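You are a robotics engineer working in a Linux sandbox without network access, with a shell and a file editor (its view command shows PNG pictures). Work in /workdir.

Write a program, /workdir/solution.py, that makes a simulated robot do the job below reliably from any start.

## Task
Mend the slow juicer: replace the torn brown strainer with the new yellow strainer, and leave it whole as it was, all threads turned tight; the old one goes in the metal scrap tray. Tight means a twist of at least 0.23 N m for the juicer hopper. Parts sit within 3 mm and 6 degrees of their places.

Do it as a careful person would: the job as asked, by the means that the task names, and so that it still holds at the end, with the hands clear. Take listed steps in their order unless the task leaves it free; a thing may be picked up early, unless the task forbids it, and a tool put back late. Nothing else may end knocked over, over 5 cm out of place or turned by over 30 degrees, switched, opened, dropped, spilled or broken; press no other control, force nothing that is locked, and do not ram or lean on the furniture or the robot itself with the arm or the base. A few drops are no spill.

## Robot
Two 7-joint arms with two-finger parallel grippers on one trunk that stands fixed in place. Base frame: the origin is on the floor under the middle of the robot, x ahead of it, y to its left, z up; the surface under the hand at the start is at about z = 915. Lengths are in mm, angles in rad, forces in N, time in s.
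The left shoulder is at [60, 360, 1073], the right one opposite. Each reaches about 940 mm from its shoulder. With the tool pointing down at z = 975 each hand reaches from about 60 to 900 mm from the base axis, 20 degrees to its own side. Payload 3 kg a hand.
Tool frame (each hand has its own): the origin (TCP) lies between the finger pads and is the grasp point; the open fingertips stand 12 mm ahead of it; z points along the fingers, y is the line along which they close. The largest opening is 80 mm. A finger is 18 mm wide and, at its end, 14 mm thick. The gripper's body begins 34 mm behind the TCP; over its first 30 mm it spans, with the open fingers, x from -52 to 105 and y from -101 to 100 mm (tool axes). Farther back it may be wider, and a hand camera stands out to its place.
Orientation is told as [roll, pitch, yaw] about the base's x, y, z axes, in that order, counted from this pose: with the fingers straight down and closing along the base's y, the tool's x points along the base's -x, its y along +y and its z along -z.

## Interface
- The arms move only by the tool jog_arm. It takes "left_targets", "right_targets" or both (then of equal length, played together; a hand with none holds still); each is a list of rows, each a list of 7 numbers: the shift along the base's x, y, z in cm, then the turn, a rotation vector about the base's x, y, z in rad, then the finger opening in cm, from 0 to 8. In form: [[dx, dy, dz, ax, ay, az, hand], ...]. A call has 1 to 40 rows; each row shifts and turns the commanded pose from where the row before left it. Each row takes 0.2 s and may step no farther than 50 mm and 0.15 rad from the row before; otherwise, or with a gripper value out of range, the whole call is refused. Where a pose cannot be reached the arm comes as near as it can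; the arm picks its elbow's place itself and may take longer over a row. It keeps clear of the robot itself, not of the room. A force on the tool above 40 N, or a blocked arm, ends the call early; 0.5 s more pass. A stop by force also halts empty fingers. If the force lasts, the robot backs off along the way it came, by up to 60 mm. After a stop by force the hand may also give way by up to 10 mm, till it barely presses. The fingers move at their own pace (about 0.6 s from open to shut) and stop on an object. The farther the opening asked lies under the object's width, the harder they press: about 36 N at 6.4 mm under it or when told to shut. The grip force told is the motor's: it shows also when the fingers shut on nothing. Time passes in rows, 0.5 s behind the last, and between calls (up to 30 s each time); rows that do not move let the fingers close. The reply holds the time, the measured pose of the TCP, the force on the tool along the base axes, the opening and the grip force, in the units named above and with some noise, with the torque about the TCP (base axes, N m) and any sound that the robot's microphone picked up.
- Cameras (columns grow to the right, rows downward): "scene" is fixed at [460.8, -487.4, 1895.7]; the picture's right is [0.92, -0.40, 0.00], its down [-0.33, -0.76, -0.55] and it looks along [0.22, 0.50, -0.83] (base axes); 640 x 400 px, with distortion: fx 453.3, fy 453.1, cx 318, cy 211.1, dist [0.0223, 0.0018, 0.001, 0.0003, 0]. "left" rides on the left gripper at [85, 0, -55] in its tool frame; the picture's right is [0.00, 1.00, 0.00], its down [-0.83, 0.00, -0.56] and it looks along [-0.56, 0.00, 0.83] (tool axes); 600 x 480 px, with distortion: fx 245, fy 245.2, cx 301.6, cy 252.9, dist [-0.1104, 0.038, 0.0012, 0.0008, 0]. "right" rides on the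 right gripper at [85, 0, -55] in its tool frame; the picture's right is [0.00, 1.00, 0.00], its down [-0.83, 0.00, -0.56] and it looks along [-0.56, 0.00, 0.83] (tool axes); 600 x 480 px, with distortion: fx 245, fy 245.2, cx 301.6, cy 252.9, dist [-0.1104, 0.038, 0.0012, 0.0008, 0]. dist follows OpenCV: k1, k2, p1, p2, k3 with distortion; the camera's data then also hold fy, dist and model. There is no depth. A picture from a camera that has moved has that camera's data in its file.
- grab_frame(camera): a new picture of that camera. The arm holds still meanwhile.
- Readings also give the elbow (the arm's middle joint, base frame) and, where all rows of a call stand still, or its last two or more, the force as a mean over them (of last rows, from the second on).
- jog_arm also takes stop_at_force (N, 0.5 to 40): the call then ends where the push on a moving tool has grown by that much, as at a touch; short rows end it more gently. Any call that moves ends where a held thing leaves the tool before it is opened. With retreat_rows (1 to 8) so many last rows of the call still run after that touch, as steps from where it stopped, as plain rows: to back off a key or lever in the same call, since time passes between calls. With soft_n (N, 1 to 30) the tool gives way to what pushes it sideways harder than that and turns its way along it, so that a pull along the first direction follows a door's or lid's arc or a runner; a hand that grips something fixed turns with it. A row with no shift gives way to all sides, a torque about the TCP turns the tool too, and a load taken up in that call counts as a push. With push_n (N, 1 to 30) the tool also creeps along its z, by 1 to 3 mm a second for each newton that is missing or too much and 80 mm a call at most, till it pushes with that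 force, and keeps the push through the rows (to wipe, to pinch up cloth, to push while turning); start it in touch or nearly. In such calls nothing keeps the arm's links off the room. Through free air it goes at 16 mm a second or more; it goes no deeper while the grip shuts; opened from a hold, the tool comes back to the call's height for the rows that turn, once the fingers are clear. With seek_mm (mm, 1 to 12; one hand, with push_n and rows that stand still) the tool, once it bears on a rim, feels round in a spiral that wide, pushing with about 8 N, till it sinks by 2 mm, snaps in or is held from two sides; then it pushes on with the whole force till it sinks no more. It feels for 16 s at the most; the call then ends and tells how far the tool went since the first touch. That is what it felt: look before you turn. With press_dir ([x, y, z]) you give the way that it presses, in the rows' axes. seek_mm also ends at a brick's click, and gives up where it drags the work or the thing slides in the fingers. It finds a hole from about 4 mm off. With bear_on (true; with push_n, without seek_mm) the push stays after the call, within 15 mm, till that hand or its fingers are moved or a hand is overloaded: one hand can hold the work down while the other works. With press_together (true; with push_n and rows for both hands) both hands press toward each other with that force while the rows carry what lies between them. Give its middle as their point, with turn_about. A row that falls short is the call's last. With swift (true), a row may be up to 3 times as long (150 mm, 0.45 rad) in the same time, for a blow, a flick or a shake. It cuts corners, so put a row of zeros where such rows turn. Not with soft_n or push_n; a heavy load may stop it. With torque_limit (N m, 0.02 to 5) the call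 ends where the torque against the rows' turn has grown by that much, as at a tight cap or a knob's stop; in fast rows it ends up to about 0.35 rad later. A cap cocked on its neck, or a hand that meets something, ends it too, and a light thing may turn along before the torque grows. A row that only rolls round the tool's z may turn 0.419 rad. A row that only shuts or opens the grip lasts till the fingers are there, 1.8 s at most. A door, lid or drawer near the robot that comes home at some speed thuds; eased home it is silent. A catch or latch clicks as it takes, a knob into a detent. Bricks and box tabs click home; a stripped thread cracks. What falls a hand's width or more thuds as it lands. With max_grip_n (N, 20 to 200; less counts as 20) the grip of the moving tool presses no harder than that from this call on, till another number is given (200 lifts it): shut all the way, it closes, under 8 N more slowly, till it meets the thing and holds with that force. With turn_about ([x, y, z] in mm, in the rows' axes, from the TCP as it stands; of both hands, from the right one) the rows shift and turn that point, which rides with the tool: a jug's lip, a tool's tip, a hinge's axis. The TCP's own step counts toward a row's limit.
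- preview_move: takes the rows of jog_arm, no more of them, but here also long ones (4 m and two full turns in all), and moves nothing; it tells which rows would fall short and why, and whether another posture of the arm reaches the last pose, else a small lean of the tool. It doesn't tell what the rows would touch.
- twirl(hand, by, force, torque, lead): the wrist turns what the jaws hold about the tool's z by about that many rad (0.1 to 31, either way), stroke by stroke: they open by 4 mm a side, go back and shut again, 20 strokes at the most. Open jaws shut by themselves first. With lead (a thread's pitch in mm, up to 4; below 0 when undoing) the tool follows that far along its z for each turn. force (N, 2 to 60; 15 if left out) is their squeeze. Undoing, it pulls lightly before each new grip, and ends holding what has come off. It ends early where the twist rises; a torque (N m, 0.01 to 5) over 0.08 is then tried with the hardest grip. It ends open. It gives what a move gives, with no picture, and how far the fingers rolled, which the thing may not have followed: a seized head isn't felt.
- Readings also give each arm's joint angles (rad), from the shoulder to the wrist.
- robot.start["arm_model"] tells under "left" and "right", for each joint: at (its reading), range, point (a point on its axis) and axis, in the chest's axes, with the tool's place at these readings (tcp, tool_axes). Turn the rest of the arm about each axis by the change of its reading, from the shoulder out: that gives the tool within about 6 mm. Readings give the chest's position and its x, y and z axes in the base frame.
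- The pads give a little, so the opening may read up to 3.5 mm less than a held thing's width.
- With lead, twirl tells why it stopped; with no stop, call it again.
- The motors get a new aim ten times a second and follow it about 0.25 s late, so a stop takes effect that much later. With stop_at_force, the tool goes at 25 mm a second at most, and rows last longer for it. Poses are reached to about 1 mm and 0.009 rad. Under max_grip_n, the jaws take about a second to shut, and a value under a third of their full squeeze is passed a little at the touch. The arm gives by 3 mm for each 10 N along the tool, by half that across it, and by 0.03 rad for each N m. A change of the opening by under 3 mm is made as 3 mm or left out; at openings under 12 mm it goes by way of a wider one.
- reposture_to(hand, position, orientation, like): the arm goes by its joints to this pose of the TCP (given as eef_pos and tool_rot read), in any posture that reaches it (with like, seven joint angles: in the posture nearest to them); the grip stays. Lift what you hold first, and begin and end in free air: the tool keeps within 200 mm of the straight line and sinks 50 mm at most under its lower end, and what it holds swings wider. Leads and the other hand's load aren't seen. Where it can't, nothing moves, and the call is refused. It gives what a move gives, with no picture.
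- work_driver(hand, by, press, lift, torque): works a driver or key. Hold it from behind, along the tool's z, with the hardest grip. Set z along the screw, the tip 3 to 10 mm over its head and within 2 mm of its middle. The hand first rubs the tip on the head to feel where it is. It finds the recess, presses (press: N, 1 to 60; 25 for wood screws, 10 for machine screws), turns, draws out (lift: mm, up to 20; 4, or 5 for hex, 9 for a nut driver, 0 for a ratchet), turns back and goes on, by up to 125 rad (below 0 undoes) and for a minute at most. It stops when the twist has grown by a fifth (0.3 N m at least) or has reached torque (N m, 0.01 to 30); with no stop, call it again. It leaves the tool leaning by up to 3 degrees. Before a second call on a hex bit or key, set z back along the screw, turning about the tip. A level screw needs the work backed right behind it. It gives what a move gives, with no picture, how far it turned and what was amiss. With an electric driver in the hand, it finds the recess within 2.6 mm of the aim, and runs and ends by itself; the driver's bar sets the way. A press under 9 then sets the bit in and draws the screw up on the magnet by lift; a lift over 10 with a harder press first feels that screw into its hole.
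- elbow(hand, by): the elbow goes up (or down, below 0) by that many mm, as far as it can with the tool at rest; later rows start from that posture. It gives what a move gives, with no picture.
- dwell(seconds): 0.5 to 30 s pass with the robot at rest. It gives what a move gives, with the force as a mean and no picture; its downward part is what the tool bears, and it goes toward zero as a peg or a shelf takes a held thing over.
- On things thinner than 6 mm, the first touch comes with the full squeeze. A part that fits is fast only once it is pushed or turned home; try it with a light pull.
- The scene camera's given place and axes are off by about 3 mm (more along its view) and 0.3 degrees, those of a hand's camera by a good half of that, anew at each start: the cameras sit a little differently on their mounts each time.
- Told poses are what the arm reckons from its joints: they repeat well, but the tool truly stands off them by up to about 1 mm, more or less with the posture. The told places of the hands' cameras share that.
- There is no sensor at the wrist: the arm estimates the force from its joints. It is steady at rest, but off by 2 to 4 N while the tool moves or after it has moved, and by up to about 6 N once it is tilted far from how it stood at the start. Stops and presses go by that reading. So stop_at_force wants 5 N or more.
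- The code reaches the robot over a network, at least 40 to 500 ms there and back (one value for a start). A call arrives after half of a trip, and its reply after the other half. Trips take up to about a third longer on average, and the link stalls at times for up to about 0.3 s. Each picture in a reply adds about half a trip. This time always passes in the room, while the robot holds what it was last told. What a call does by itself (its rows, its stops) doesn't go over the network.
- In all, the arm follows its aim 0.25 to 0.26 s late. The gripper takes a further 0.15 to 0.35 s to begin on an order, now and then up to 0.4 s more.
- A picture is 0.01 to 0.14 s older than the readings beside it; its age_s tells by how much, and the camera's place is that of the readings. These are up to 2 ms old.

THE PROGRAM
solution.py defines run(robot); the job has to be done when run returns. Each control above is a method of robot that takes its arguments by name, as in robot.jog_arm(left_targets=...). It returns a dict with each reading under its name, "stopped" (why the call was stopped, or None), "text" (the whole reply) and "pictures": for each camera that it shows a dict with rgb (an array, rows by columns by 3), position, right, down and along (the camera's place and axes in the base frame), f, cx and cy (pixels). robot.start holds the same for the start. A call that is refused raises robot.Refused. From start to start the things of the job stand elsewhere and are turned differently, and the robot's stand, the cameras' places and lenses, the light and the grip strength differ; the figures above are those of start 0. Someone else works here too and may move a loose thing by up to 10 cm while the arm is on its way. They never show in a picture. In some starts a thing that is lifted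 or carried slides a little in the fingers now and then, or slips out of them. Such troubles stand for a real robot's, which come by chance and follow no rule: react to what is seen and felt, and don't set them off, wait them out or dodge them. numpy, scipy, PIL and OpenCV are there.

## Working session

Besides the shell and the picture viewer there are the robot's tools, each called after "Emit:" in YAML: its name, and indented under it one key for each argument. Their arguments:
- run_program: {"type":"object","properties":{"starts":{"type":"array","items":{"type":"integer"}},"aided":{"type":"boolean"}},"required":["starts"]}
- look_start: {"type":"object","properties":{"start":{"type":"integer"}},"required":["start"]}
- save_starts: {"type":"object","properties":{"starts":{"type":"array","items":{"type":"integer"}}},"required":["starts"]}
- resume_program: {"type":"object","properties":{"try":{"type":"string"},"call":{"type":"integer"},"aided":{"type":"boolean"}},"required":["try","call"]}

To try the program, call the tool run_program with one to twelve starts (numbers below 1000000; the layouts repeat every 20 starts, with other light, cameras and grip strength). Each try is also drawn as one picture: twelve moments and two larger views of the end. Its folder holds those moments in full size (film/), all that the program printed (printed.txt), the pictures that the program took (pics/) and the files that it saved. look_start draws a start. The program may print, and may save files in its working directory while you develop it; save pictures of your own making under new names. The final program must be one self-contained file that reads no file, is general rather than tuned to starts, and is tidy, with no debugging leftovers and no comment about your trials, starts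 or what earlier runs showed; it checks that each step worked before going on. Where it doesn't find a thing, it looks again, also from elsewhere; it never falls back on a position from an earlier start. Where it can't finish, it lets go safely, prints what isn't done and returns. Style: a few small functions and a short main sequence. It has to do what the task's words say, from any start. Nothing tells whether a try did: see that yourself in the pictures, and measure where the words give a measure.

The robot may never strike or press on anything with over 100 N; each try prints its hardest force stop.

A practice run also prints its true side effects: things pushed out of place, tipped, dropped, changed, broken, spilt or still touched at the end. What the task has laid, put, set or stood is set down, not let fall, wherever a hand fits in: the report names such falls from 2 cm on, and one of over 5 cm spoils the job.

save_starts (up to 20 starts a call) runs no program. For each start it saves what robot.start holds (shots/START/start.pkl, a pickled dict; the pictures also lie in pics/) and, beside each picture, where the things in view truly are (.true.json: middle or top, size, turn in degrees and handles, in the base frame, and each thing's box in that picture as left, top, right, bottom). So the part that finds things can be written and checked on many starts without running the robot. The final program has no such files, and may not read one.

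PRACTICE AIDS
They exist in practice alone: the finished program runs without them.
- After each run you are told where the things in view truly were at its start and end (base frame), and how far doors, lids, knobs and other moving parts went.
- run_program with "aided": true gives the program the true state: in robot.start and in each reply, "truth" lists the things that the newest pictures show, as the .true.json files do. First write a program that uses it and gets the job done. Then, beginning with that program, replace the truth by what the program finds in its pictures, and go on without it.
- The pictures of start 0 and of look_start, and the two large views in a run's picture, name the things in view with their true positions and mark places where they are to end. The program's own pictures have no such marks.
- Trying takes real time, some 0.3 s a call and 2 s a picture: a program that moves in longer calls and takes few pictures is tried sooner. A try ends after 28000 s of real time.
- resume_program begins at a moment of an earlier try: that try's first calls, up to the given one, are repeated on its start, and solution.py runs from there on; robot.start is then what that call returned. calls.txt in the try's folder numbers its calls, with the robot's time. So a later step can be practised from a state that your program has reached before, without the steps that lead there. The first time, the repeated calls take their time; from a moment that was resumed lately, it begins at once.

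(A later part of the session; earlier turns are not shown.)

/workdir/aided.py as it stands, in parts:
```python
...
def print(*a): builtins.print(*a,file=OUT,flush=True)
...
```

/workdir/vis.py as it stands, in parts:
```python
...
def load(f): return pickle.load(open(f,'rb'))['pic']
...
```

Emit:
run_program:
  starts: [100,101,102,103,104,105,106,107,108,109]

```text
start 100: the program ran to its end; ended at 440 s after 232 calls; force stops 0; side effects: none; picture: runs/030_start100/film.png
truly, at the start (base frame, mm): slow juicer middle [605.0, 88.0, 1017.0], turned -73.0 degrees; new yellow strainer middle [564.0, 348.0, 960.0], turned -91.0 degrees; juicer pusher middle [605.0, 89.0, 1180.0], turned -73.0 degrees; juicer hopper middle [605.0, 89.0, 1152.0], turned -73.0 degrees; torn brown strainer middle [605.0, 89.0, 1082.0], turned -73.0 degrees; scrap tray top [569.0, -218.0, 919.0], turned -122.0 degrees
truly, at the end (base frame, mm): slow juicer middle [605.0, 89.0, 1017.0], turned -76.0 degrees; new yellow strainer middle [604.0, 90.0, 1082.0], turned -119.0 degrees; juicer pusher middle [604.0, 90.0, 1180.0], turned -73.0 degrees; juicer hopper middle [604.0, 90.0, 1152.0], turned -74.0 degrees; torn brown strainer middle [568.0, -217.0, 955.0], turned -97.0 degrees; scrap tray top [569.0, -218.0, 919.0], turned -122.0 degrees; small white board middle [564.0, 348.0, 919.0], turned -91.0 degrees; metal scrap tray middle [569.0, -218.0, 929.0], turned -122.0 degrees
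truly, parts that move: salad spinner lid turns from 0 (shut) to 100 (open) degrees: -0 at the start, -0 to -0 on the way, -0 at the end; hand coffee mill grounds drawer slides from 0 (shut) to 75 (open) mm: 0 at the start, 0 to 0 on the way, 0 at the end; salad spinner basket turns from 0 (shut) to 90 (open) degrees: 0 at the start, 0 to 0 on the way, 0 at the end; salad spinner crank turns from 0 (shut) to 360 (open) degrees: -0 at the start, -0 to -0 on the way, -0 at the end

start 101: the program ran to its end; ended at 408 s after 238 calls; force stops 0; side effects: none; picture: runs/030_start101/film.png
truly, at the start (base frame, mm): slow juicer middle [554.0, 112.0, 1017.0], turned -91.0 degrees; new yellow strainer middle [474.0, 363.0, 958.0], turned -16.0 degrees; juicer pusher middle [554.0, 113.0, 1180.0], turned -91.0 degrees; juicer hopper middle [554.0, 113.0, 1152.0], turned -91.0 degrees; torn brown strainer middle [554.0, 113.0, 1082.0], turned -91.0 degrees; scrap tray top [503.0, -164.0, 919.0], turned -97.0 degrees
truly, at the end (base frame, mm): slow juicer middle [552.0, 112.0, 1017.0], turned -92.0 degrees; new yellow strainer middle [552.0, 113.0, 1082.0], turned -44.0 degrees; juicer pusher middle [552.0, 114.0, 1180.0], turned -90.0 degrees; juicer hopper middle [553.0, 113.0, 1152.0], turned -90.0 degrees; torn brown strainer middle [499.0, -166.0, 955.0], turned -82.0 degrees; scrap tray top [503.0, -164.0, 919.0], turned -97.0 degrees; small white board middle [562.0, 382.0, 919.0], turned -94.0 degrees; metal scrap tray middle [503.0, -164.0, 929.0], turned -97.0 degrees
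truly, parts that move: hand coffee mill crank turns from 0 (shut) to 360 (open) degrees: 0 at the start, 0 to 0 on the way, 0 at the end; salad spinner lid turns from 0 (shut) to 100 (open) degrees: -0 at the start, -0 to -0 on the way, -0 at the end; hand coffee mill grounds drawer slides from 0 (shut) to 75 (open) mm: 0 at the start, 0 to 0 on the way, 0 at the end; salad spinner basket turns from 0 (shut) to 90 (open) degrees: 0 at the start, 0 to 0 on the way, 0 at the end; salad spinner crank turns from 0 (shut) to 360 (open) degrees: -0 at the start, -0 to -0 on the way, -0 at the end

start 102: the program ran to its end; ended at 421 s after 231 calls; force stops 0; side effects: none; picture: runs/030_start102/film.png
truly, at the start (base frame, mm): slow juicer middle [523.0, 131.0, 1017.0], turned -95.0 degrees; new yellow strainer middle [553.0, 457.0, 958.0], turned -150.0 degrees; juicer pusher middle [523.0, 132.0, 1180.0], turned -95.0 degrees; juicer hopper middle [523.0, 132.0, 1152.0], turned -95.0 degrees; torn brown strainer middle [523.0, 132.0, 1082.0], turned -95.0 degrees; scrap tray top [516.0, -132.0, 919.0], turned -113.0 degrees
truly, at the end (base frame, mm): slow juicer middle [523.0, 130.0, 1017.0], turned -95.0 degrees; new yellow strainer middle [522.0, 132.0, 1082.0], turned 172.0 degrees; juicer pusher middle [522.0, 132.0, 1180.0], turned -91.0 degrees; juicer hopper middle [523.0, 132.0, 1152.0], turned -94.0 degrees; torn brown strainer middle [514.0, -134.0, 955.0], turned -114.0 degrees; scrap tray top [516.0, -132.0, 919.0], turned -113.0 degrees; small white board middle [573.0, 361.0, 919.0], turned -106.0 degrees; metal scrap tray middle [516.0, -132.0, 929.0], turned -113.0 degrees
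truly, parts that move: hand coffee mill crank turns from 0 (shut) to 360 (open) degrees: 0 at the start, 0 to 0 on the way, 0 at the end; salad spinner lid turns from 0 (shut) to 100 (open) degrees: -0 at the start, -0 to -0 on the way, -0 at the end; salad spinner basket turns from 0 (shut) to 90 (open) degrees: 0 at the start, 0 to 0 on the way, 0 at the end; hand coffee mill grounds drawer slides from 0 (shut) to 75 (open) mm: 0 at the start, 0 to 0 on the way, 0 at the end; salad spinner crank turns from 0 (shut) to 360 (open) degrees: -0 at the start, -0 to -0 on the way, -0 at the end

start 103: the program ran to its end; ended at 390 s after 234 calls; force stops 0; side effects: none; picture: runs/030_start103/film.png
truly, at the start (base frame, mm): slow juicer middle [549.0, 123.0, 1017.0], turned -111.0 degrees; new yellow strainer middle [491.0, 418.0, 960.0], turned -142.0 degrees; juicer pusher middle [550.0, 124.0, 1180.0], turned -111.0 degrees; juicer hopper middle [550.0, 124.0, 1152.0], turned -111.0 degrees; scrap tray top [528.0, -194.0, 919.0], turned -122.0 degrees
truly, at the end (base frame, mm): slow juicer middle [549.0, 122.0, 1017.0], turned -113.0 degrees; new yellow strainer middle [549.0, 124.0, 1082.0], turned -178.0 degrees; juicer pusher middle [550.0, 123.0, 1180.0], turned -111.0 degrees; juicer hopper middle [550.0, 123.0, 1152.0], turned -112.0 degrees; torn brown strainer middle [528.0, -193.0, 955.0], turned -149.0 degrees; scrap tray top [528.0, -194.0, 919.0], turned -122.0 degrees; metal scrap tray middle [528.0, -194.0, 929.0], turned -122.0 degrees; small white board middle [555.0, 373.0, 919.0], turned -64.0 degrees
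truly, parts that move: salad spinner lid turns from 0 (shut) to 100 (open) degrees: -0 at the start, -0 to -0 on the way, -0 at the end; salad spinner basket turns from 0 (shut) to 90 (open) degrees: 0 at the start, 0 to 0 on the way, 0 at the end; salad spinner crank turns from 0 (shut) to 360 (open) degrees: -0 at the start, -0 to -0 on the way, -0 at the end; hand coffee mill grounds drawer slides from 0 (shut) to 75 (open) mm: 0 at the start, 0 to 0 on the way, 0 at the end

start 104: the program ran to its end; ended at 439 s after 247 calls; force stops 0; side effects: none; picture: runs/030_start104/film.png
truly, at the start (base frame, mm): slow juicer middle [514.0, 123.0, 1017.0], turned -70.0 degrees; new yellow strainer middle [514.0, 419.0, 960.0], turned 93.0 degrees; juicer pusher middle [514.0, 124.0, 1180.0], turned -70.0 degrees; juicer hopper middle [514.0, 124.0, 1152.0], turned -70.0 degrees; torn brown strainer middle [514.0, 124.0, 1082.0], turned -70.0 degrees; scrap tray top [513.0, -166.0, 919.0], turned -100.0 degrees; small white board middle [542.0, 362.0, 919.0], turned -93.0 degrees
truly, at the end (base frame, mm): slow juicer middle [514.0, 124.0, 1017.0], turned -73.0 degrees; new yellow strainer middle [514.0, 126.0, 1082.0], turned 54.0 degrees; juicer pusher middle [513.0, 126.0, 1180.0], turned -70.0 degrees; juicer hopper middle [514.0, 126.0, 1152.0], turned -73.0 degrees; torn brown strainer middle [510.0, -169.0, 955.0], turned -94.0 degrees; scrap tray top [513.0, -166.0, 919.0], turned -100.0 degrees; small white board middle [542.0, 362.0, 919.0], turned -93.0 degrees; metal scrap tray middle [513.0, -166.0, 929.0], turned -100.0 degrees
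truly, parts that move: hand coffee mill crank turns from 0 (shut) to 360 (open) degrees: 0 at the start, 0 to 0 on the way, 0 at the end; salad spinner lid turns from 0 (shut) to 100 (open) degrees: -0 at the start, -0 to -0 on the way, -0 at the end; hand coffee mill grounds drawer slides from 0 (shut) to 75 (open) mm: 0 at the start, 0 to 0 on the way, 0 at the end; salad spinner basket turns from 0 (shut) to 90 (open) degrees: 0 at the start, 0 to 0 on the way, 0 at the end; salad spinner crank turns from 0 (shut) to 360 (open) degrees: -0 at the start, -0 to -0 on the way, -0 at the end

start 105: the program ran to its end; ended at 381 s after 227 calls; force stops 0; side effects: none; picture: runs/030_start105/film.png
truly, at the start (base frame, mm): slow juicer middle [585.0, 153.0, 1017.0], turned -83.0 degrees; new yellow strainer middle [576.0, 370.0, 960.0], turned 167.0 degrees; juicer pusher middle [584.0, 154.0, 1180.0], turned -83.0 degrees; juicer hopper middle [584.0, 154.0, 1152.0], turned -83.0 degrees; torn brown strainer middle [584.0, 154.0, 1082.0], turned -83.0 degrees; scrap tray top [553.0, -108.0, 919.0], turned -72.0 degrees; metal scrap tray middle [553.0, -108.0, 929.0], turned -72.0 degrees
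truly, at the end (base frame, mm): slow juicer middle [586.0, 151.0, 1017.0], turned -89.0 degrees; new yellow strainer middle [586.0, 152.0, 1082.0], turned 139.0 degrees; juicer pusher middle [586.0, 152.0, 1180.0], turned -83.0 degrees; juicer hopper middle [586.0, 152.0, 1152.0], turned -89.0 degrees; torn brown strainer middle [554.0, -109.0, 955.0], turned -100.0 degrees; scrap tray top [553.0, -108.0, 919.0], turned -72.0 degrees; small white board middle [589.0, 420.0, 919.0], turned -55.0 degrees
truly, parts that move: salad spinner lid turns from 0 (shut) to 100 (open) degrees: -0 at the start, -0 to -0 on the way, -0 at the end; salad spinner basket turns from 0 (shut) to 90 (open) degrees: 0 at the start, 0 to 0 on the way, 0 at the end; salad spinner crank turns from 0 (shut) to 360 (open) degrees: -0 at the start, -0 to -0 on the way, -0 at the end; hand coffee mill grounds drawer slides from 0 (shut) to 75 (open) mm: 0 at the start, 0 to 0 on the way, 0 at the end

start 106: the program ran to its end; ended at 408 s after 228 calls; force stops 0; side effects: none; picture: runs/030_start106/film.png
truly, at the start (base frame, mm): slow juicer middle [571.0, 69.0, 1017.0], turned -86.0 degrees; new yellow strainer middle [564.0, 298.0, 960.0], turned -22.0 degrees; juicer pusher middle [570.0, 70.0, 1180.0], turned -86.0 degrees; juicer hopper middle [570.0, 70.0, 1152.0], turned -86.0 degrees; scrap tray top [553.0, -182.0, 919.0], turned -113.0 degrees; small white board middle [566.0, 337.0, 919.0], turned -56.0 degrees
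truly, at the end (base frame, mm): slow juicer middle [571.0, 69.0, 1017.0], turned -92.0 degrees; new yellow strainer middle [572.0, 70.0, 1082.0], turned -50.0 degrees; juicer pusher middle [570.0, 71.0, 1180.0], turned -86.0 degrees; juicer hopper middle [571.0, 71.0, 1152.0], turned -92.0 degrees; torn brown strainer middle [549.0, -183.0, 955.0], turned -105.0 degrees; scrap tray top [553.0, -182.0, 919.0], turned -113.0 degrees; small white board middle [566.0, 337.0, 919.0], turned -56.0 degrees; metal scrap tray middle [553.0, -182.0, 929.0], turned -113.0 degrees
truly, parts that move: salad spinner lid turns from 0 (shut) to 100 (open) degrees: -0 at the start, -0 to -0 on the way, -0 at the end; hand coffee mill grounds drawer slides from 0 (shut) to 75 (open) mm: 0 at the start, 0 to 0 on the way, 0 at the end; salad spinner basket turns from 0 (shut) to 90 (open) degrees: 0 at the start, 0 to 0 on the way, 0 at the end; salad spinner crank turns from 0 (shut) to 360 (open) degrees: -0 at the start, -0 to -0 on the way, -0 at the end

start 107: the program ran to its end; ended at 430 s after 252 calls; force stops 0; side effects: none; picture: runs/030_start107/film.png
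truly, at the start (base frame, mm): slow juicer middle [656.0, 33.0, 1017.0], turned -157.0 degrees; new yellow strainer middle [658.0, 331.0, 960.0], turned 12.0 degrees; juicer pusher middle [657.0, 34.0, 1180.0], turned -157.0 degrees; juicer hopper middle [657.0, 34.0, 1152.0], turned -157.0 degrees; torn brown strainer middle [657.0, 34.0, 1082.0], turned -157.0 degrees; scrap tray top [568.0, -210.0, 919.0], turned -65.0 degrees
truly, at the end (base frame, mm): slow juicer middle [655.0, 36.0, 1017.0], turned -163.0 degrees; new yellow strainer middle [655.0, 36.0, 1082.0], turned -20.0 degrees; juicer pusher middle [656.0, 36.0, 1180.0], turned -157.0 degrees; juicer hopper middle [656.0, 36.0, 1152.0], turned -167.0 degrees; torn brown strainer middle [568.0, -210.0, 955.0], turned -161.0 degrees; scrap tray top [568.0, -210.0, 919.0], turned -65.0 degrees; metal scrap tray middle [568.0, -210.0, 929.0], turned -65.0 degrees; small white board middle [621.0, 333.0, 919.0], turned -94.0 degrees
truly, parts that move: salad spinner lid turns from 0 (shut) to 100 (open) degrees: -0 at the start, -0 to -0 on the way, -0 at the end; hand coffee mill grounds drawer slides from 0 (shut) to 75 (open) mm: 0 at the start, 0 to 0 on the way, 0 at the end; salad spinner basket turns from 0 (shut) to 90 (open) degrees: 0 at the start, 0 to 0 on the way, 0 at the end; salad spinner crank turns from 0 (shut) to 360 (open) degrees: -0 at the start, -0 to -0 on the way, -0 at the end

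start 108: the program ran to its end; ended at 433 s after 247 calls; force stops 0; side effects: none; picture: runs/030_start108/film.png
truly, at the start (base frame, mm): slow juicer middle [575.0, 50.0, 1017.0], turned -74.0 degrees; new yellow strainer middle [570.0, 296.0, 960.0], turned 123.0 degrees; juicer pusher middle [574.0, 51.0, 1180.0], turned -74.0 degrees; juicer hopper middle [574.0, 51.0, 1152.0], turned -74.0 degrees; torn brown strainer middle [574.0, 51.0, 1082.0], turned -74.0 degrees; scrap tray top [552.0, -236.0, 919.0], turned -80.0 degrees
truly, at the end (base frame, mm): slow juicer middle [574.0, 49.0, 1017.0], turned -79.0 degrees; new yellow strainer middle [573.0, 50.0, 1082.0], turned 94.0 degrees; juicer pusher middle [573.0, 51.0, 1180.0], turned -76.0 degrees; juicer hopper middle [573.0, 51.0, 1152.0], turned -78.0 degrees; torn brown strainer middle [552.0, -237.0, 955.0], turned -99.0 degrees; scrap tray top [552.0, -236.0, 919.0], turned -80.0 degrees; metal scrap tray middle [552.0, -236.0, 929.0], turned -80.0 degrees; small white board middle [634.0, 304.0, 919.0], turned -82.0 degrees
truly, parts that move: hand coffee mill crank turns from 0 (shut) to 360 (open) degrees: 0 at the start, 0 to 0 on the way, 0 at the end; salad spinner lid turns from 0 (shut) to 100 (open) degrees: -0 at the start, -0 to -0 on the way, -0 at the end; hand coffee mill grounds drawer slides from 0 (shut) to 75 (open) mm: 0 at the start, 0 to 0 on the way, 0 at the end; salad spinner basket turns from 0 (shut) to 90 (open) degrees: 0 at the start, 0 to 0 on the way, 0 at the end; salad spinner crank turns from 0 (shut) to 360 (open) degrees: -0 at the start, -0 to -0 on the way, -0 at the end

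start 109: the program ran to its end; ended at 400 s after 231 calls; force stops 0; side effects: none; picture: runs/030_start109/film.png
truly, at the start (base frame, mm): slow juicer middle [636.0, 50.0, 1017.0], turned -94.0 degrees; new yellow strainer middle [533.0, 268.0, 957.0], turned 161.0 degrees; juicer pusher middle [636.0, 51.0, 1180.0], turned -94.0 degrees; juicer hopper middle [636.0, 51.0, 1152.0], turned -94.0 degrees; torn brown strainer middle [636.0, 51.0, 1082.0], turned -94.0 degrees; scrap tray top [595.0, -249.0, 919.0], turned -98.0 degrees; metal scrap tray middle [595.0, -249.0, 929.0], turned -98.0 degrees
truly, at the end (base frame, mm): slow juicer middle [636.0, 50.0, 1017.0], turned -95.0 degrees; new yellow strainer middle [636.0, 51.0, 1082.0], turned 168.0 degrees; juicer pusher middle [635.0, 51.0, 1180.0], turned -93.0 degrees; juicer hopper middle [636.0, 51.0, 1152.0], turned -93.0 degrees; torn brown strainer middle [591.0, -249.0, 955.0], turned -116.0 degrees; scrap tray top [595.0, -249.0, 919.0], turned -98.0 degrees; metal scrap tray middle [595.0, -249.0, 929.0], turned -98.0 degrees; small white board middle [613.0, 320.0, 919.0], turned -75.0 degrees
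truly, parts that move: salad spinner lid turns from 0 (shut) to 100 (open) degrees: -0 at the start, -0 to -0 on the way, -0 at the end; hand coffee mill grounds drawer slides from 0 (shut) to 75 (open) mm: 0 at the start, 0 to 0 on the way, 0 at the end; salad spinner basket turns from 0 (shut) to 90 (open) degrees: 0 at the start, 0 to 0 on the way, 0 at the end; salad spinner crank turns from 0 (shut) to 360 (open) degrees: -0 at the start, -0 to -0 on the way, -0 at the end
```

```bash
cd /workdir && cmp main.py solution.py && echo same; ls runs/030_start100; for d in runs/030_start1*; do echo "$d printed: [$(cat $d/printed.txt)]"; done; head -c 1500 runs/030_start100/calls.txt; cat dbg_tail.py | head -80; cat rs.sh
```

```text
same
calls.txt
film
film.png
pics
printed.txt
solution.py
runs/030_start100 printed: []
runs/030_start101 printed: []
runs/030_start102 printed: []
runs/030_start103 printed: []
runs/030_start104 printed: []
runs/030_start105 printed: []
runs/030_start106 printed: []
runs/030_start107 printed: []
runs/030_start108 printed: []
runs/030_start109 printed: []
1 2.7 s jog_arm
2 3.6 s jog_arm
3 3.9 s grab_frame
4 8.3 s jog_arm
5 11.1 s jog_arm
6 12.0 s jog_arm
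7 12.3 s grab_frame
8 20.7 s jog_arm
9 21.7 s jog_arm
10 21.9 s grab_frame
11 27.0 s jog_arm
12 27.9 s jog_arm
13 28.2 s grab_frame
14 31.6 s jog_arm
15 32.6 s jog_arm
16 32.8 s grab_frame
17 36.2 s jog_arm
18 37.2 s jog_arm
19 37.5 s grab_frame
20 39.3 s jog_arm
21 42.5 s jog_arm
22 43.5 s jog_arm
23 43.7 s grab_frame
24 45.8 s jog_arm
25 46.7 s jog_arm
26 48.9 s jog_arm
27 50.5 s jog_arm
28 53.9 s jog_arm
29 54.8 s jog_arm
30 55.1 s grab_frame
31 56.4 s jog_arm
32 62.5 s jog_arm
33 67.1 s jog_arm
34 71.1 s jog_arm
35 72.7 s jog_arm
36 74.1 s jog_arm
37 75.7 s jog_arm
38 76.8 s jog_arm
39 82.8 s jog_arm
40 83.8 s jog_arm
41 84.0 s grab_frame
42 86.3 s jog_arm
43 87.3 s jog_arm
44 88.2 s jog_arm
45 89.2 s jog_arm
46 90.2 s jog_arm
47 91.2 s jog_arm
48 93.9 s jog_arm
49 96.0 s jog_arm
50 97.4 s jog_arm
51 101.2 s jog_arm
52 102.8 s jog_arm
53 103.7 s jog_arm
54 104.0 s grab_frame
55 105.6 s jog_arm
56 110.5 s jog_arm
57 115.6 s jog_arm
58 119.6 s jog_arm
59 121.2 s jog_arm
60 122.5 s jog_arm
61 124.1 s jog_arm
62 125.3 s jog_arm
63 129.9 s jog_arm
64 130.9 s jog_arm
65 131.2 s grab_frame
66 133.2 s jog_arm
67 134.2 s jog_arm
68 136.5 s jog_arm
69 138.1 s jog_arm
70 140.1 s jog_arm
71 141.1 s jog_arm
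72 141.3 s grab_frame
73 143.1 s jog_arm
74 147.2 s jog_arm
75 152.8 s jog_arm
76 156.7 s jog_arm
77 158.3 s jog_arm
78 159.7 s jog_arm
79 161.0 s jog_arm
80 166.0 s jog_arm
81 171.

# ======== practice logging (not part of the final program)
import pickle, time as _time, builtins, traceback
_OUT=open('out.txt','w'); _PICS=[]; _TR={}; _N=[0]
def _log(*a): builtins.print(*a,file=_OUT,flush=True)
class _Spy:
    def __init__(s,r): s._r=r; s.start=r.start; s.Refused=r.Refused
    def __getattr__(s,n):
        def f(**kw):
            r=getattr(s._r,n)(**kw); _N[0]+=1
            for t in r.get('truth') or []: _TR[t['name']]=t
            if n!='grab_frame':
                a='right' if 'right_targets' in kw else 'left'
                k=len(kw.get(a+'_targets',[]))
                ex=[l for l in r['text'].split('\n') if not l.startswith(('time','left','right','chest','stopped','stops so'))]
                _log(f"  {_N[0]} {a[0]}{k} t={r['time']} p={r[a+'_eef_pos']} r={r[a+'_tool_rot']} F={r[a+'_wrist_force']} Tz={r[a+'_ft_torque'][2]} w={r[a+'_width']}",('STOP '+r['stopped'][8:130]) if r['stopped'] else '',ex or '')
            else: s.truth=r.get('truth')
            return r
        return f
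_look=Arm.look
def _l(self):
    v=_look(self); pic=dict(v.picture); pic['png']=cv2.imencode('.png',pic.pop('rgb'))[1]
    _PICS.append(dict(name=str(len(_PICS)),pic=pic,truth=self.robot.truth or [],p=self.position,R=self.rotation,width=self.width,err=self.camera_error,call=_N[0])); _log('  PIC',len(_PICS)-1); return v
Arm.look=_l
_names={v.profile:k for k,v in list(globals().items()) if isinstance(v,Shape)}
_TN={'EMPTY_BOWL':[('slow juicer',103)],'PLUG':[('juicer pusher',40)],'FUNNEL':[('juicer hopper',42.5)],'WHOLE_LID':[('juicer hopper',42.5)],'SCREW':[('juicer auger',36)],'BASKET':[('new yellow strainer',36),('torn brown strainer',36)]}
_bf=best_fit
def best_fit(view,shape,guesses,slack):
    p=_bf(view,shape,guesses,slack); n=_names[shape.profile]
    q=p or _bf(view,shape._replace(least=-9),guesses,slack) if guesses else None
    if q:
        sc=fit(view,shape,*q,slack,())[0]
        er=[q[0]-h*q[1]-_TR[k]['centre'] for k,h in _TN.get(n,[]) if k in _TR]
        _log('  FIT' if p else '  NOFIT',n,'%.2f'%sc,q[0].round(1),np.degrees(q[1][:2]).round(1),'err '+str(min(er,key=np.linalg.norm).round(1)) if er else '')
    else: _log('  NOFIT',n,'no guesses')
    return p
_lt=locate_tray
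def locate_tray(view,centre,half,least):
    sc,m,_=search(view,tray_outline,at_height(centre,TRAY_RIM),half,np.radians(range(0,90,6)))[0]; _log('  TRAY %.2f'%sc,m.round()); return m if sc>least else None
def _wrap(cls,n):
    g=getattr(cls,n)
    def f(self,*a,**k):
        if n!='screw': _log('>',n,*[x.name if isinstance(x,Part) else x.side if isinstance(x,Arm) else x.round(1) for x in a if isinstance(x,(Part,Arm,np.ndarray))])
        try: r=g(self,*a,**k)
        except Setback as e:
            if not getattr(e,'told',0): e.told=1; _log('SETBACK',n,e); builtins.print('setback:',e)
            raise
        if n=='calibrate': _log('  CAL',a[0].camera_error.round(1),self.juicer.round(1))
        if n=='screw': _log('  TWIST %.2f'%r,_TR.get('slow juicer',{}).get('yaw'))
        return r
    setattr(cls,n,f)
for _n in [n for n in vars(Job) if n in ('survey','calibrate','find_again','find_juicer_again','pick','set_down','scrap','insert','tighten','install','recover','finish','put_right')]: _wrap(Job,_n)
_wrap(Arm,'screw')
_run=run
INJECT=[]
_pick=Job.pick; _done=set(); _rng=[None]; _plan={}
def _p(self,arm,part):
    counter=not self.in_juicer(self.poses[part][0])
    _pick(self,arm,part)
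    if part in _done: return
    if counter and part.name in INJECT:
        _done.add(part); a=_rng[0].uniform(0,6.28)
        arm.move(arm.position+15*UP); arm.move(arm.position,turn(0.6*np.array([np.cos(a),np.sin(a),0]))@arm.rotation)
        arm.load=None; arm.fingers(part.loose); arm.move(arm.position+50*UP); _log('INJECT',part.name,a); raise Setback('injected')
    if part.name+(' in' if counter else ' out') in INJECT: _done.add(part); _plan['left']=_rng[0].uniform(20,330)
Job.pick=_p
_jog=Arm.jog
def _j(self,rows,**o):
    if self.load and 'left' in _plan and not o:
        rows=[list(r) for r in rows]
        for k,r in enumerate(rows):
            _plan['left']-=10*np.linalg.norm(r[:3])
            if _plan['left']<0:
                del _plan['left']; part,self.load=self.load,None; rows=rows[:k+4]+[[0]*7]
                for q in rows[k:]: q[6]=part.loose
                self.opening=part.loose; _jog(self,rows); _log('INJECT',part.name,self.position); builtins.print('drop',INJECT,self.position); raise Setback('injected')
    return _jog(self,rows,**o)
Arm.jog=_j
def run(robot):
#!/bin/bash
for r in runs/$1_*; do echo ${r#runs/} $(grep -E "find_|NOFIT|SETBACK|Trace|stand_up" $r/out.txt | cut -c1-70 | tr '\n' ';') TW $(grep TWIST $r/out.txt | tail -n +3 | awk '{printf "%s ",$2}'); done
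```

View /workdir/runs/030_start100/film.png

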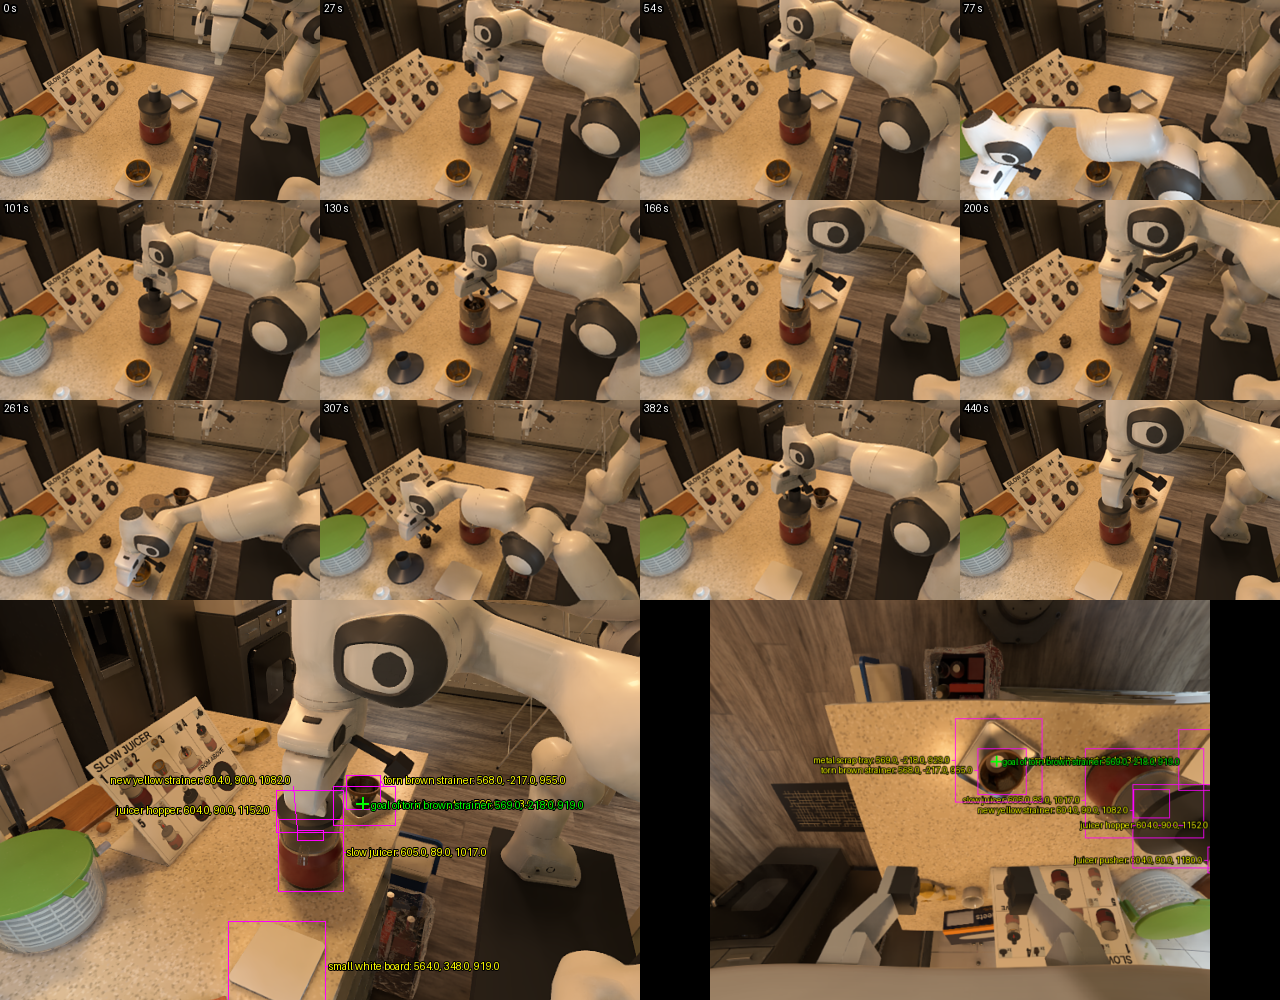

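```bash
cd /workdir && ls runs | tr '\n' ' ' | cut -c1-3000; echo; ./rs.sh 022; ./rs.sh 023; f=$(ls -d runs/023_* | head -1); echo $f; grep -n -A22 "> tighten" $f/out.txt | cut -c1-200; grep -n -B3 -A3 "TWIST" $f/out.txt | head -20 | cut -c1-200
```

```text
002_start0 003_start0 004_start0 005_start0 006_start0 007_start0 008_start0 009_start3 009_start4 009_start5 009_start7 010_start3 010_start7 011_start1 011_start12 011_start17 011_start2 011_start25 011_start8 012_start20 012_start24 012_start26 012_start30 012_start31 012_start34 012_start35 012_start38 013_start26 014_start26 015_start26 016_start26 017_start0 017_start1 017_start12 017_start7 018_start12 019_start12 020_start12 021_start20 021_start26 021_start30 021_start34 021_start38 021_start42 021_start43 021_start45 021_start49 021_start53 021_start56 021_start7 022_start26 022_start53 022_start60 022_start61 022_start64 022_start66 022_start67 022_start68 022_start70 022_start71 022_start75 022_start77 023_start12 023_start38 023_start53 023_start66 023_start67 023_start7 024_start7 025_start7 026_start0 026_start1 026_start12 026_start2 026_start3 026_start4 026_start5 026_start7 026_start8 027_start0 027_start1 027_start10 027_start11 027_start13 027_start14 027_start15 027_start2 027_start6 027_start9 028_start11 028_start16 028_start17 028_start18 028_start19 028_start21 028_start22 028_start9 029_start11 029_start19 029_start23 029_start27 029_start28 029_start9 030_start100 030_start101 030_start102 030_start103 030_start104 030_start105 030_start106 030_start107 030_start108 030_start109 

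022_start26 SETBACK insert the auger slipped out of the fingers;> find_again left auger; TW 0.39 0.43 0.71
022_start53 SETBACK set_down the pusher slipped out of the fingers;> find_again left pusher; NOFIT PLUG 0.36 [622.1 478.9 995.2] [ 0. -0.] err [-106.9 -1.1 1; NOFIT PLUG 0.35 [605.2 473.1 995.1] [ 0. -0.] err [-123.8 -6.9 1; NOFIT PLUG 0.27 [715.9 523.4 995. ] [ 0. -0.] err [-13.1 43.4 14. ; NOFIT PLUG 0.27 [722.8 459.9 995. ] [0. 0.] err [ -6.2 -20.1 14. ];SETBACK find_again the pusher was not found; TW
022_start60 TW 0.20 0.73 0.45
022_start61 TW 0.33 0.68 0.75
022_start64 TW 0.50 0.99 0.96
022_start66 SETBACK install the hopper is not seated;SETBACK insert the hopper does not go into its seat;> find_juicer_again left;SETBACK install the hopper is not seated;SETBACK install the hopper is not seated; NOFIT PLUG 0.15 [755.5 469.6 995.2] [ 0. -0.] err [25.5 -4.4 0.2];> find_again left pusher; TW 0.30 0.71 0.18 -0.17 -0.02 0.30 0.33 0.57 -0.21 -0.05 0.44 0.70 0.68 -0.17 0.06 0.72 0.87 1.01
022_start67 SETBACK insert the hopper slipped out of the fingers;> find_again left hopper;SETBACK pick the fingers missed the hopper; TW 0.23 0.73 0.67
022_start68 TW 0.33 0.57 0.48
022_start70 TW 0.28 0.54 0.26 0.59
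022_start71 TW 0.28 0.28 0.56
022_start75 NOFIT SCREW no guesses;> find_again left auger; TW 0.12 0.56 0.51
022_start77 TW 0.22 0.43 0.48
023_start12 > find_juicer_again left; TW 0.27 0.34 0.80
023_start38 > find_juicer_again left; TW 0.61 0.73 0.45
023_start53 > find_juicer_again left; NOFIT PLUG 0.08 [769.1 525.7 995. ] [-0. -0.] err [-15.9 83.7 -0. ;> find_again left pusher; TW 0.65 0.91 0.76
023_start66 > find_juicer_again left; TW 0.30 0.78 0.79
023_start67 > find_juicer_again left; NOFIT PLUG 0.07 [723.7 483.5 995.1] [-0. -0.] err [-17.3 58.5 0.1;> find_again left pusher; TW 0.56 0.44 0.74
023_start7 NOFIT BASKET 0.44 [ 616.1 -182.5 990.7] [ 4.5 -11.6] err [ 48.3 ; NOFIT BASKET 0.47 [ 529.2 -207.4 990.4] [ 5. -10.1] err [ 46.1 ; NOFIT BASKET no guesses; NOFIT BASKET no guesses;SETBACK scrap the torn strainer does not stand in the tray; NOFIT BASKET 0.27 [ 593.2 -213.4 992.1] [-11.6 2.1] err [ 47.5 -;> find_again right torn strainer; NOFIT BASKET 0.46 [ 615.1 -182.3 986.7] [-5.6 -3.7] err [ 53.7 2; NOFIT BASKET 0.25 [ 576.6 -238.9 965.9] [-53. 13.4] err [ 39. -5;> find_again right torn strainer; NOFIT BASKET 0.30 [ 529.9 -198.9 987. ] [-14.1 0. ] err [-32.2 -; NOFIT BASKET 0.49 [ 586.6 -164.1 966.7] [25.2 48.7] err [-0.3 0.3 ; NOFIT BASKET 0.40 [ 539.1 -199.5 986.7] [-1.5 -4. ] err [-31. -1.; NOFIT BASKET 0.46 [ 587.7 -164.1 966.5] [25.7 48.3] err [ 0.5 0.5 ; NOFIT BASKET 0.42 [ 523.5 -202.4 986. ] [ 9.2 -12.4] err [-53.3 ;> find_again right torn strainer; NOFIT BASKET 0.31 [ 572.6 -197. 987.1] [-14.2 -1.7] err [10.5 -0.;> find_again right torn strainer; NOFIT BASKET 0.45 [ 522. -203.5 985.3] [ 10.8 -11.4] err [-55.8 -;> find_again right torn strainer; NOFIT BASKET 0.45 [ 521.3 -205.5 987.1] [10.6 -9.6] err [-56.4 -4.;> find_again right torn strainer;SETBACK pick the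 torn strainer could not be pinned down; NOFIT BASKET 0.42 [ 520.3 -207.1 986.6] [ 10. -11.1] err [-56.9 -;> find_again right torn strainer; NOFIT BASKET 0.41 [ 521. -202.6 986.3] [ 10.8 -10.8] err [-56.8 -;> find_again right torn strainer; NOFIT BASKET 0.40 [ 522.6 -205.4 985.8] [ 9.9 -10.7] err [-54.6 -;> find_again right torn strainer; NOFIT BASKET 0.32 [ 586.5 -195.3 985.7] [-14.7 -0.1] err [24.7 -0.;> find_again right torn strainer; NOFIT BASKET 0.41 [ 521.6 -207.6 986.7] [ 1.5 -16.1] err [-50.4 -;> find_again right torn strainer; NOFIT BASKET 0.38 [ 520. -208.1 985.6] [ -0. -16.1] err [-51. -;> find_again right torn strainer;SETBACK pick the torn strainer could not be pinned down; NOFIT BASKET 0.42 [ 521.8 -207. 986. ] [10.4 -9.7] err [-55.8 -5.;> find_again right torn strainer; NOFIT BASKET 0.40 [ 521.7 -207.4 986.5] [ 1.5 -14.9] err [-50.3 -;> find_again right torn strainer; NOFIT BASKET 0.41 [ 521.3 -208. 986.2] [ 10.1 -10.5] err [-56. -;> find_again right torn strainer; NOFIT BASKET 0.42 [ 523.2 -204.9 985.4] [ 10. -10.2] err [-54.1 -;> find_again right torn strainer; NOFIT BASKET 0.33 [ 574. -196.7 986.1] [-11.1 -8.6] err [10. 3.;> find_again right torn strainer; NOFIT BASKET 0.35 [ 583.9 -192.7 986.2] [-15. 0.1] err [22.3 2.;> find_again right torn strainer;SETBACK pick the torn strainer could not be pinned down; NOFIT BASKET 0.39 [ 521.6 -206.9 985.4] [ 10.3 -10.5] err [-55.9 -;> find_again right torn strainer; NOFIT BASKET 0.33 [ 579.4 -199.5 985.2] [-10.2 -10.4] err [14.8 2.;> find_again right torn strainer; NOFIT BASKET 0.37 [ 522.1 -208.1 985.1] [ 11.1 -10.4] err [-55.9 -;> find_again right torn strainer; NOFIT BASKET 0.33 [ 573.7 -196.2 986.7] [-14.2 -0.3] err [11.6 -1.;> find_again right torn strainer; NOFIT BASKET 0.33 [ 583.6 -192.8 985.8] [-14.8 0.7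] err [21.9 1.;> find_again right torn strainer; NOFIT BASKET 0.44 [ 520.3 -204.5 985.3] [ 10.9 -11.7] err [-57.5 -;> find_again right torn strainer;SETBACK pick the torn strainer could not be pinned down; NOFIT BASKET 0.43 [ 520.4 -207.4 986.2] [ 10.5 -10.1] err [-57.2 -;> find_again right torn strainer; NOFIT BASKET 0.41 [ 520. -208.5 985.6] [ 9.5 -12. ] err [-57. -;> find_again right torn strainer; NOFIT BASKET 0.32 [ 581.4 -185.2 987. ] [-10.5 10.1] err [17. 3.;> find_again right torn strainer; NOFIT BASKET 0.41 [ 522.6 -204.7 986.1] [ 10. -10.] err [-54.7 -3.;> find_again right torn strainer; NOFIT BASKET 0.41 [ 521.3 -205.8 985.8] [10.5 -9.6] err [-56.3 -4.;> find_again right torn strainer; NOFIT BASKET 0.35 [ 584.1 -193.6 986.4] [-13.9 0.4] err [21.8 1.;> find_again right torn strainer;SETBACK pick the torn strainer could not be pinned down; NOFIT BASKET 0.40 [ 520.3 -207.8 987.4] [ 10.3 -10.6] err [-57.2 -;> find_again right torn strainer; NOFIT BASKET 0.33 [ 573.6 -199.5 988. ] [-14. -0.7] err [11.4 -4.;> find_again right torn strainer; NOFIT BASKET 0.40 [ 520.9 -207.9 985.6] [ 10.4 -11.2] err [-56.7 -;> find_again right torn strainer; NOFIT BASKET 0.33 [ 581.7 -200.1 985.1] [ -8.9 -10.6] err [16.4 1.;> find_again right torn strainer; NOFIT BASKET 0.42 [ 522.1 -204.5 987.5] [ 10.5 -11.7] err [-55.5 -;> find_again right torn strainer; NOFIT BASKET 0.41 [ 521. -206.1 986.2] [ 10.3 -10. ] err [-56.5 -;> find_again right torn strainer;SETBACK pick the torn strainer could not be pinned down; NOFIT BASKET 0.35 [ 581.8 -199.7 984.7] [-10.6 -10. ] err [17.4 1.;> find_again right torn strainer; NOFIT BASKET 0.42 [ 521.2 -205.3 986.6] [10.5 -9.6] err [-56.4 -4.;> find_again right torn strainer; NOFIT BASKET 0.32 [ 579.7 -200.3 985.8] [-10.5 -10.5] err [15.2 1.;> find_again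 right torn strainer; NOFIT BASKET 0.42 [ 520.1 -207.1 986.2] [ 10.1 -10.8] err [-57.2 -;> find_again right torn strainer; NOFIT BASKET 0.39 [ 521.5 -206.4 985.8] [ 10.7 -10.1] err [-56.2 -;> find_again right torn strainer; NOFIT BASKET 0.42 [ 520.7 -207.4 985.9] [ 9. -10.3] err [-56. -6;> find_again right torn strainer;SETBACK pick the torn strainer could not be pinned down; TW
runs/023_start12
248:> tighten left
249-  191 l15 t=346.9 p=[576.3, 41.7, 1177.5] r=[0.0, -0.005, -0.539] F=[-0.5, -2.9, 9.3] Tz=0.27 w=53.7  
250-  TWIST 0.27 -98.0
251-  192 l2 t=348.1 p=[575.3, 42.3, 1177.3] r=[0.0, -0.005, -0.599] F=[-4.2, 1.8, 8.8] Tz=0.34 w=53.4  
252-  TWIST 0.34 -98.0
253-  193 l2 t=349.2 p=[576.0, 42.7, 1177.3] r=[0.0, -0.005, -0.644] F=[-2.8, 0.3, 8.8] Tz=0.8 w=53.4  
254-  TWIST 0.80 -99.0
255-  194 l2 t=351.1 p=[576.0, 42.8, 1177.3] r=[0.0, -0.005, -0.644] F=[0.0, 0.0, -0.2] Tz=-0.08 w=79.9  
256-  195 l4 t=352.7 p=[577.2, 43.2, 1233.4] r=[0.003, 0.0, -0.672] F=[0.3, 0.0, -1.8] Tz=-0.09 w=79.9  
257-  196 l1 t=353.6 p=[575.8, 42.7, 1238.5] r=[0.0, -0.007, -0.644] F=[0.2, 0.2, -1.3] Tz=0.01 w=79.9  
258-  197 l1 t=354.6 p=[563.6, 50.4, 1239.3] r=[0.004, -0.002, -0.548] F=[1.1, -0.5, 0.2] Tz=-0.06 w=79.9  
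259-  198 l1 t=355.5 p=[563.6, 50.3, 1239.4] r=[0.003, -0.002, -0.55] F=[1.0, -0.3, 0.4] Tz=-0.04 w=79.9  
260-  PIC 32
261-  FIT FUNNEL 0.77 [ 577.2   42.6 1194.8] [0.1 0.2] err [ 0.1 -0.5  0.3]
262-> pick left pusher
263-  200 l2 t=357.8 p=[563.6, 50.3, 1239.4] r=[0.003, -0.002, -0.55] F=[1.1, -0.3, 0.5] Tz=-0.03 w=50.0  
264-  201 l26 t=363.7 p=[732.4, 492.1, 1051.9] r=[-0.003, 0.008, 0.192] F=[-0.6, -0.8, 0.9] Tz=-0.03 w=50.0  
265-  202 l1 t=364.7 p=[731.7, 491.4, 1039.2] r=[-0.002, -0.002, 0.192] F=[0.0, 0.9, 0.4] Tz=-0.02 w=50.0  
266-  203 l1 t=365.6 p=[731.7, 491.4, 1039.3] r=[-0.002, 0.0, 0.192] F=[0.1, 0.9, 0.3] Tz=-0.02 w=50.0  
267-  PIC 33
268-  FIT PLUG 0.65 [745.4 493.1 994.4] [0. 0.] err [ 1.4 -0.9 -0.6]
269-  205 l2 t=367.3 p=[745.7, 493.1, 1016.0] r=[-0.002, 0.0, 0.192] F=[-0.1, 0.1, 0.0] Tz=-0.06 w=50.0  
270-  206 l7 t=369.5 p=[745.1, 493.1, 990.4] r=[-0.002, 0.0, 0.192] F=[0.8, -0.1, 0.9] Tz=-0.03 w=50.0  
62-  47 l10 t=90.1 p=[576.6, 42.0, 1177.9] r=[-0.002, -0.003, -0.55] F=[1.2, 0.5, 1.1] Tz=0.12 w=79.9  
63-  48 l2 t=92.3 p=[576.3, 41.6, 1178.1] r=[-0.002, -0.003, -0.552] F=[3.4, -2.1, 1.0] Tz=0.13 w=53.7  
64-  49 l3 t=93.6 p=[576.3, 41.7, 1178.3] r=[0.0, -0.003, -0.36] F=[0.5, 0.3, 7.6] Tz=-0.28 w=53.7  
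65:  TWIST -0.28 -98.0
66-  50 l15 t=97.4 p=[576.3, 42.4, 1180.8] r=[0.002, -0.005, 1.246] F=[0.2, -0.2, -1.4] Tz=-0.02 w=53.7  
67:  TWIST -0.02 -98.0
68-  51 l4 t=98.9 p=[576.4, 42.6, 1196.0] r=[0.002, -0.005, 1.244] F=[0.5, 0.4, -3.3] Tz=-0.08 w=53.7  
69-  52 l1 t=99.8 p=[576.4, 42.7, 1196.5] r=[0.002, -0.005, 1.244] F=[-0.1, 0.0, -2.8] Tz=-0.05 w=53.7  
70-  PIC 9
--
247-  190 l9 t=343.2 p=[576.1, 42.6, 1179.7] r=[0.002, -0.007, 1.046] F=[-0.6, 0.8, 0.4] Tz=-0.01 w=53.7 STOP in row 8 (left hand): the force on the tool changed by as much as was asked; the commanded
248-> tighten left
249-  191 l15 t=346.9 p=[576.3, 41.7, 1177.5] r=[0.0, -0.005, -0.539] F=[-0.5, -2.9, 9.3] Tz=0.27 w=53.7  
250:  TWIST 0.27 -98.0
251-  192 l2 t=348.1 p=[575.3, 42.3, 1177.3] r=[0.0, -0.005, -0.599] F=[-4.2, 1.8, 8.8] Tz=0.34 w=53.4  
252:  TWIST 0.34 -98.0
253-  193 l2 t=349.2 p=[576.0, 42.7, 1177.3] r=[0.0, -0.005, -0.644] F=[-2.8, 0.3, 8.8] Tz=0.8 w=53.4  
254:  TWIST 0.80 -99.0
255-  194 l2 t=351.1 p=[576.0, 42.8, 1177.3] r=[0.0, -0.005, -0.644] F=[0.0, 0.0, -0.2] Tz=-0.08 w=79.9  
256-  195 l4 t=352.7 p=[577.2, 43.2, 1233.4] r=[0.003, 0.0, -0.672] F=[0.3, 0.0, -1.8] Tz=-0.09 w=79.9  
```

```bash
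cd /workdir && ls -t | head -60 | tr '\n' ' '; echo; for r in 003_start0 004_start0 005_start0 006_start0 007_start0 008_start0; do echo "== $r"; wc runs/$r/printed.txt; grep -iE "twist|Tz|torque" runs/$r/printed.txt | head -5 | cut -c1-200; done; tail -5 dbg_tail.py; python3 - <<'EOF'
import pickle
d=pickle.load(open('runs/023_start12/log.pkl','rb'))
e=d[32] if isinstance(d,list) else d
print(type(d)); 
for t in e['truth']: print(t)
EOF
```

```text
runs solution.py main.py main_v3.py e.py main_v2.py t17.py dbg_tail.py t16.py t15.py t14.py t13.py t12.py main_v1.py rs.sh t11.py ed.py t10.py t9.py exp_tail.py t8.py t7.py t6.py t5.py t4.py core.py t3.py t2.py t1.py ov.py ba.pkl ba.py geo.py L.py held.py aided.py maps.py vis.py mont.py lib.py pics summ.py shots start0 
== 003_start0
   74  1400 10930 runs/003_start0/printed.txt
== 004_start0
  13  217 1551 runs/004_start0/printed.txt
== 005_start0
  51  934 6450 runs/005_start0/printed.txt
== 006_start0
   80  1602 11799 runs/006_start0/printed.txt
== 007_start0
  22  332 2425 runs/007_start0/printed.txt
== 008_start0
  84 1447 9976 runs/008_start0/printed.txt
    _rng[0]=np.random.default_rng(int(robot.start['pictures']['scene']['rgb'].sum()))
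    if INJECT: INJECT[:]=[INJECT[_rng[0].integers(len(INJECT))]]
    try: _run(_Spy(robot))
    except Exception: _log(traceback.format_exc()); builtins.print(traceback.format_exc()[-900:])
    finally: pickle.dump(_PICS,open('log.pkl','wb')); _log('END')
<class 'list'>
{'name': 'slow juicer', 'centre': [577.0, 42.0, 1017.0], 'size': [229.0, 156.0, 205.0], 'yaw': -99.0, 'tilt': 0, 'foot_top_z': [915.0, 1120.0]}
{'name': 'new yellow strainer', 'centre': [577.0, 44.0, 1082.0], 'size': [100.0, 100.0, 72.0], 'yaw': 161.0, 'tilt': 0, 'foot_top_z': [1046.0, 1118.0]}
{'name': 'juicer auger', 'centre': [577.0, 43.0, 1092.0], 'size': [60.0, 60.0, 72.0], 'yaw': -99.0, 'tilt': 0, 'foot_top_z': [1056.0, 1128.0]}
{'name': 'juicer pusher', 'centre': [744.0, 494.0, 955.0], 'size': [56.0, 56.0, 80.0], 'yaw': -55.0, 'tilt': 0, 'foot_top_z': [915.0, 995.0]}
{'name': 'juicer hopper', 'centre': [577.0, 43.0, 1152.0], 'size': [147.0, 147.0, 85.0], 'yaw': -99.0, 'tilt': 0, 'foot_top_z': [1110.0, 1195.0]}
{'name': 'torn brown strainer', 'centre': [538.0, -184.0, 955.0], 'size': [100.0, 100.0, 72.0], 'yaw': -116.0, 'tilt': 0, 'foot_top_z': [919.0, 991.0]}
{'name': 'scrap tray', 'top': [537.0, -183.0, 919.0], 'size': [144.0, 144.0], 'yaw': -90.0}
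{'name': 'metal scrap tray', 'centre': [537.0, -183.0, 929.0], 'size': [150.0, 150.0, 28.0], 'yaw': -90.0, 'tilt': 0, 'foot_top_z': [915.0, 943.0]}
{'name': 'small white board', 'centre': [589.0, 335.0, 919.0], 'size': [150.0, 150.0, 9.0], 'yaw': -91.0, 'tilt': 0, 'foot_top_z': [915.0, 924.0]}
```

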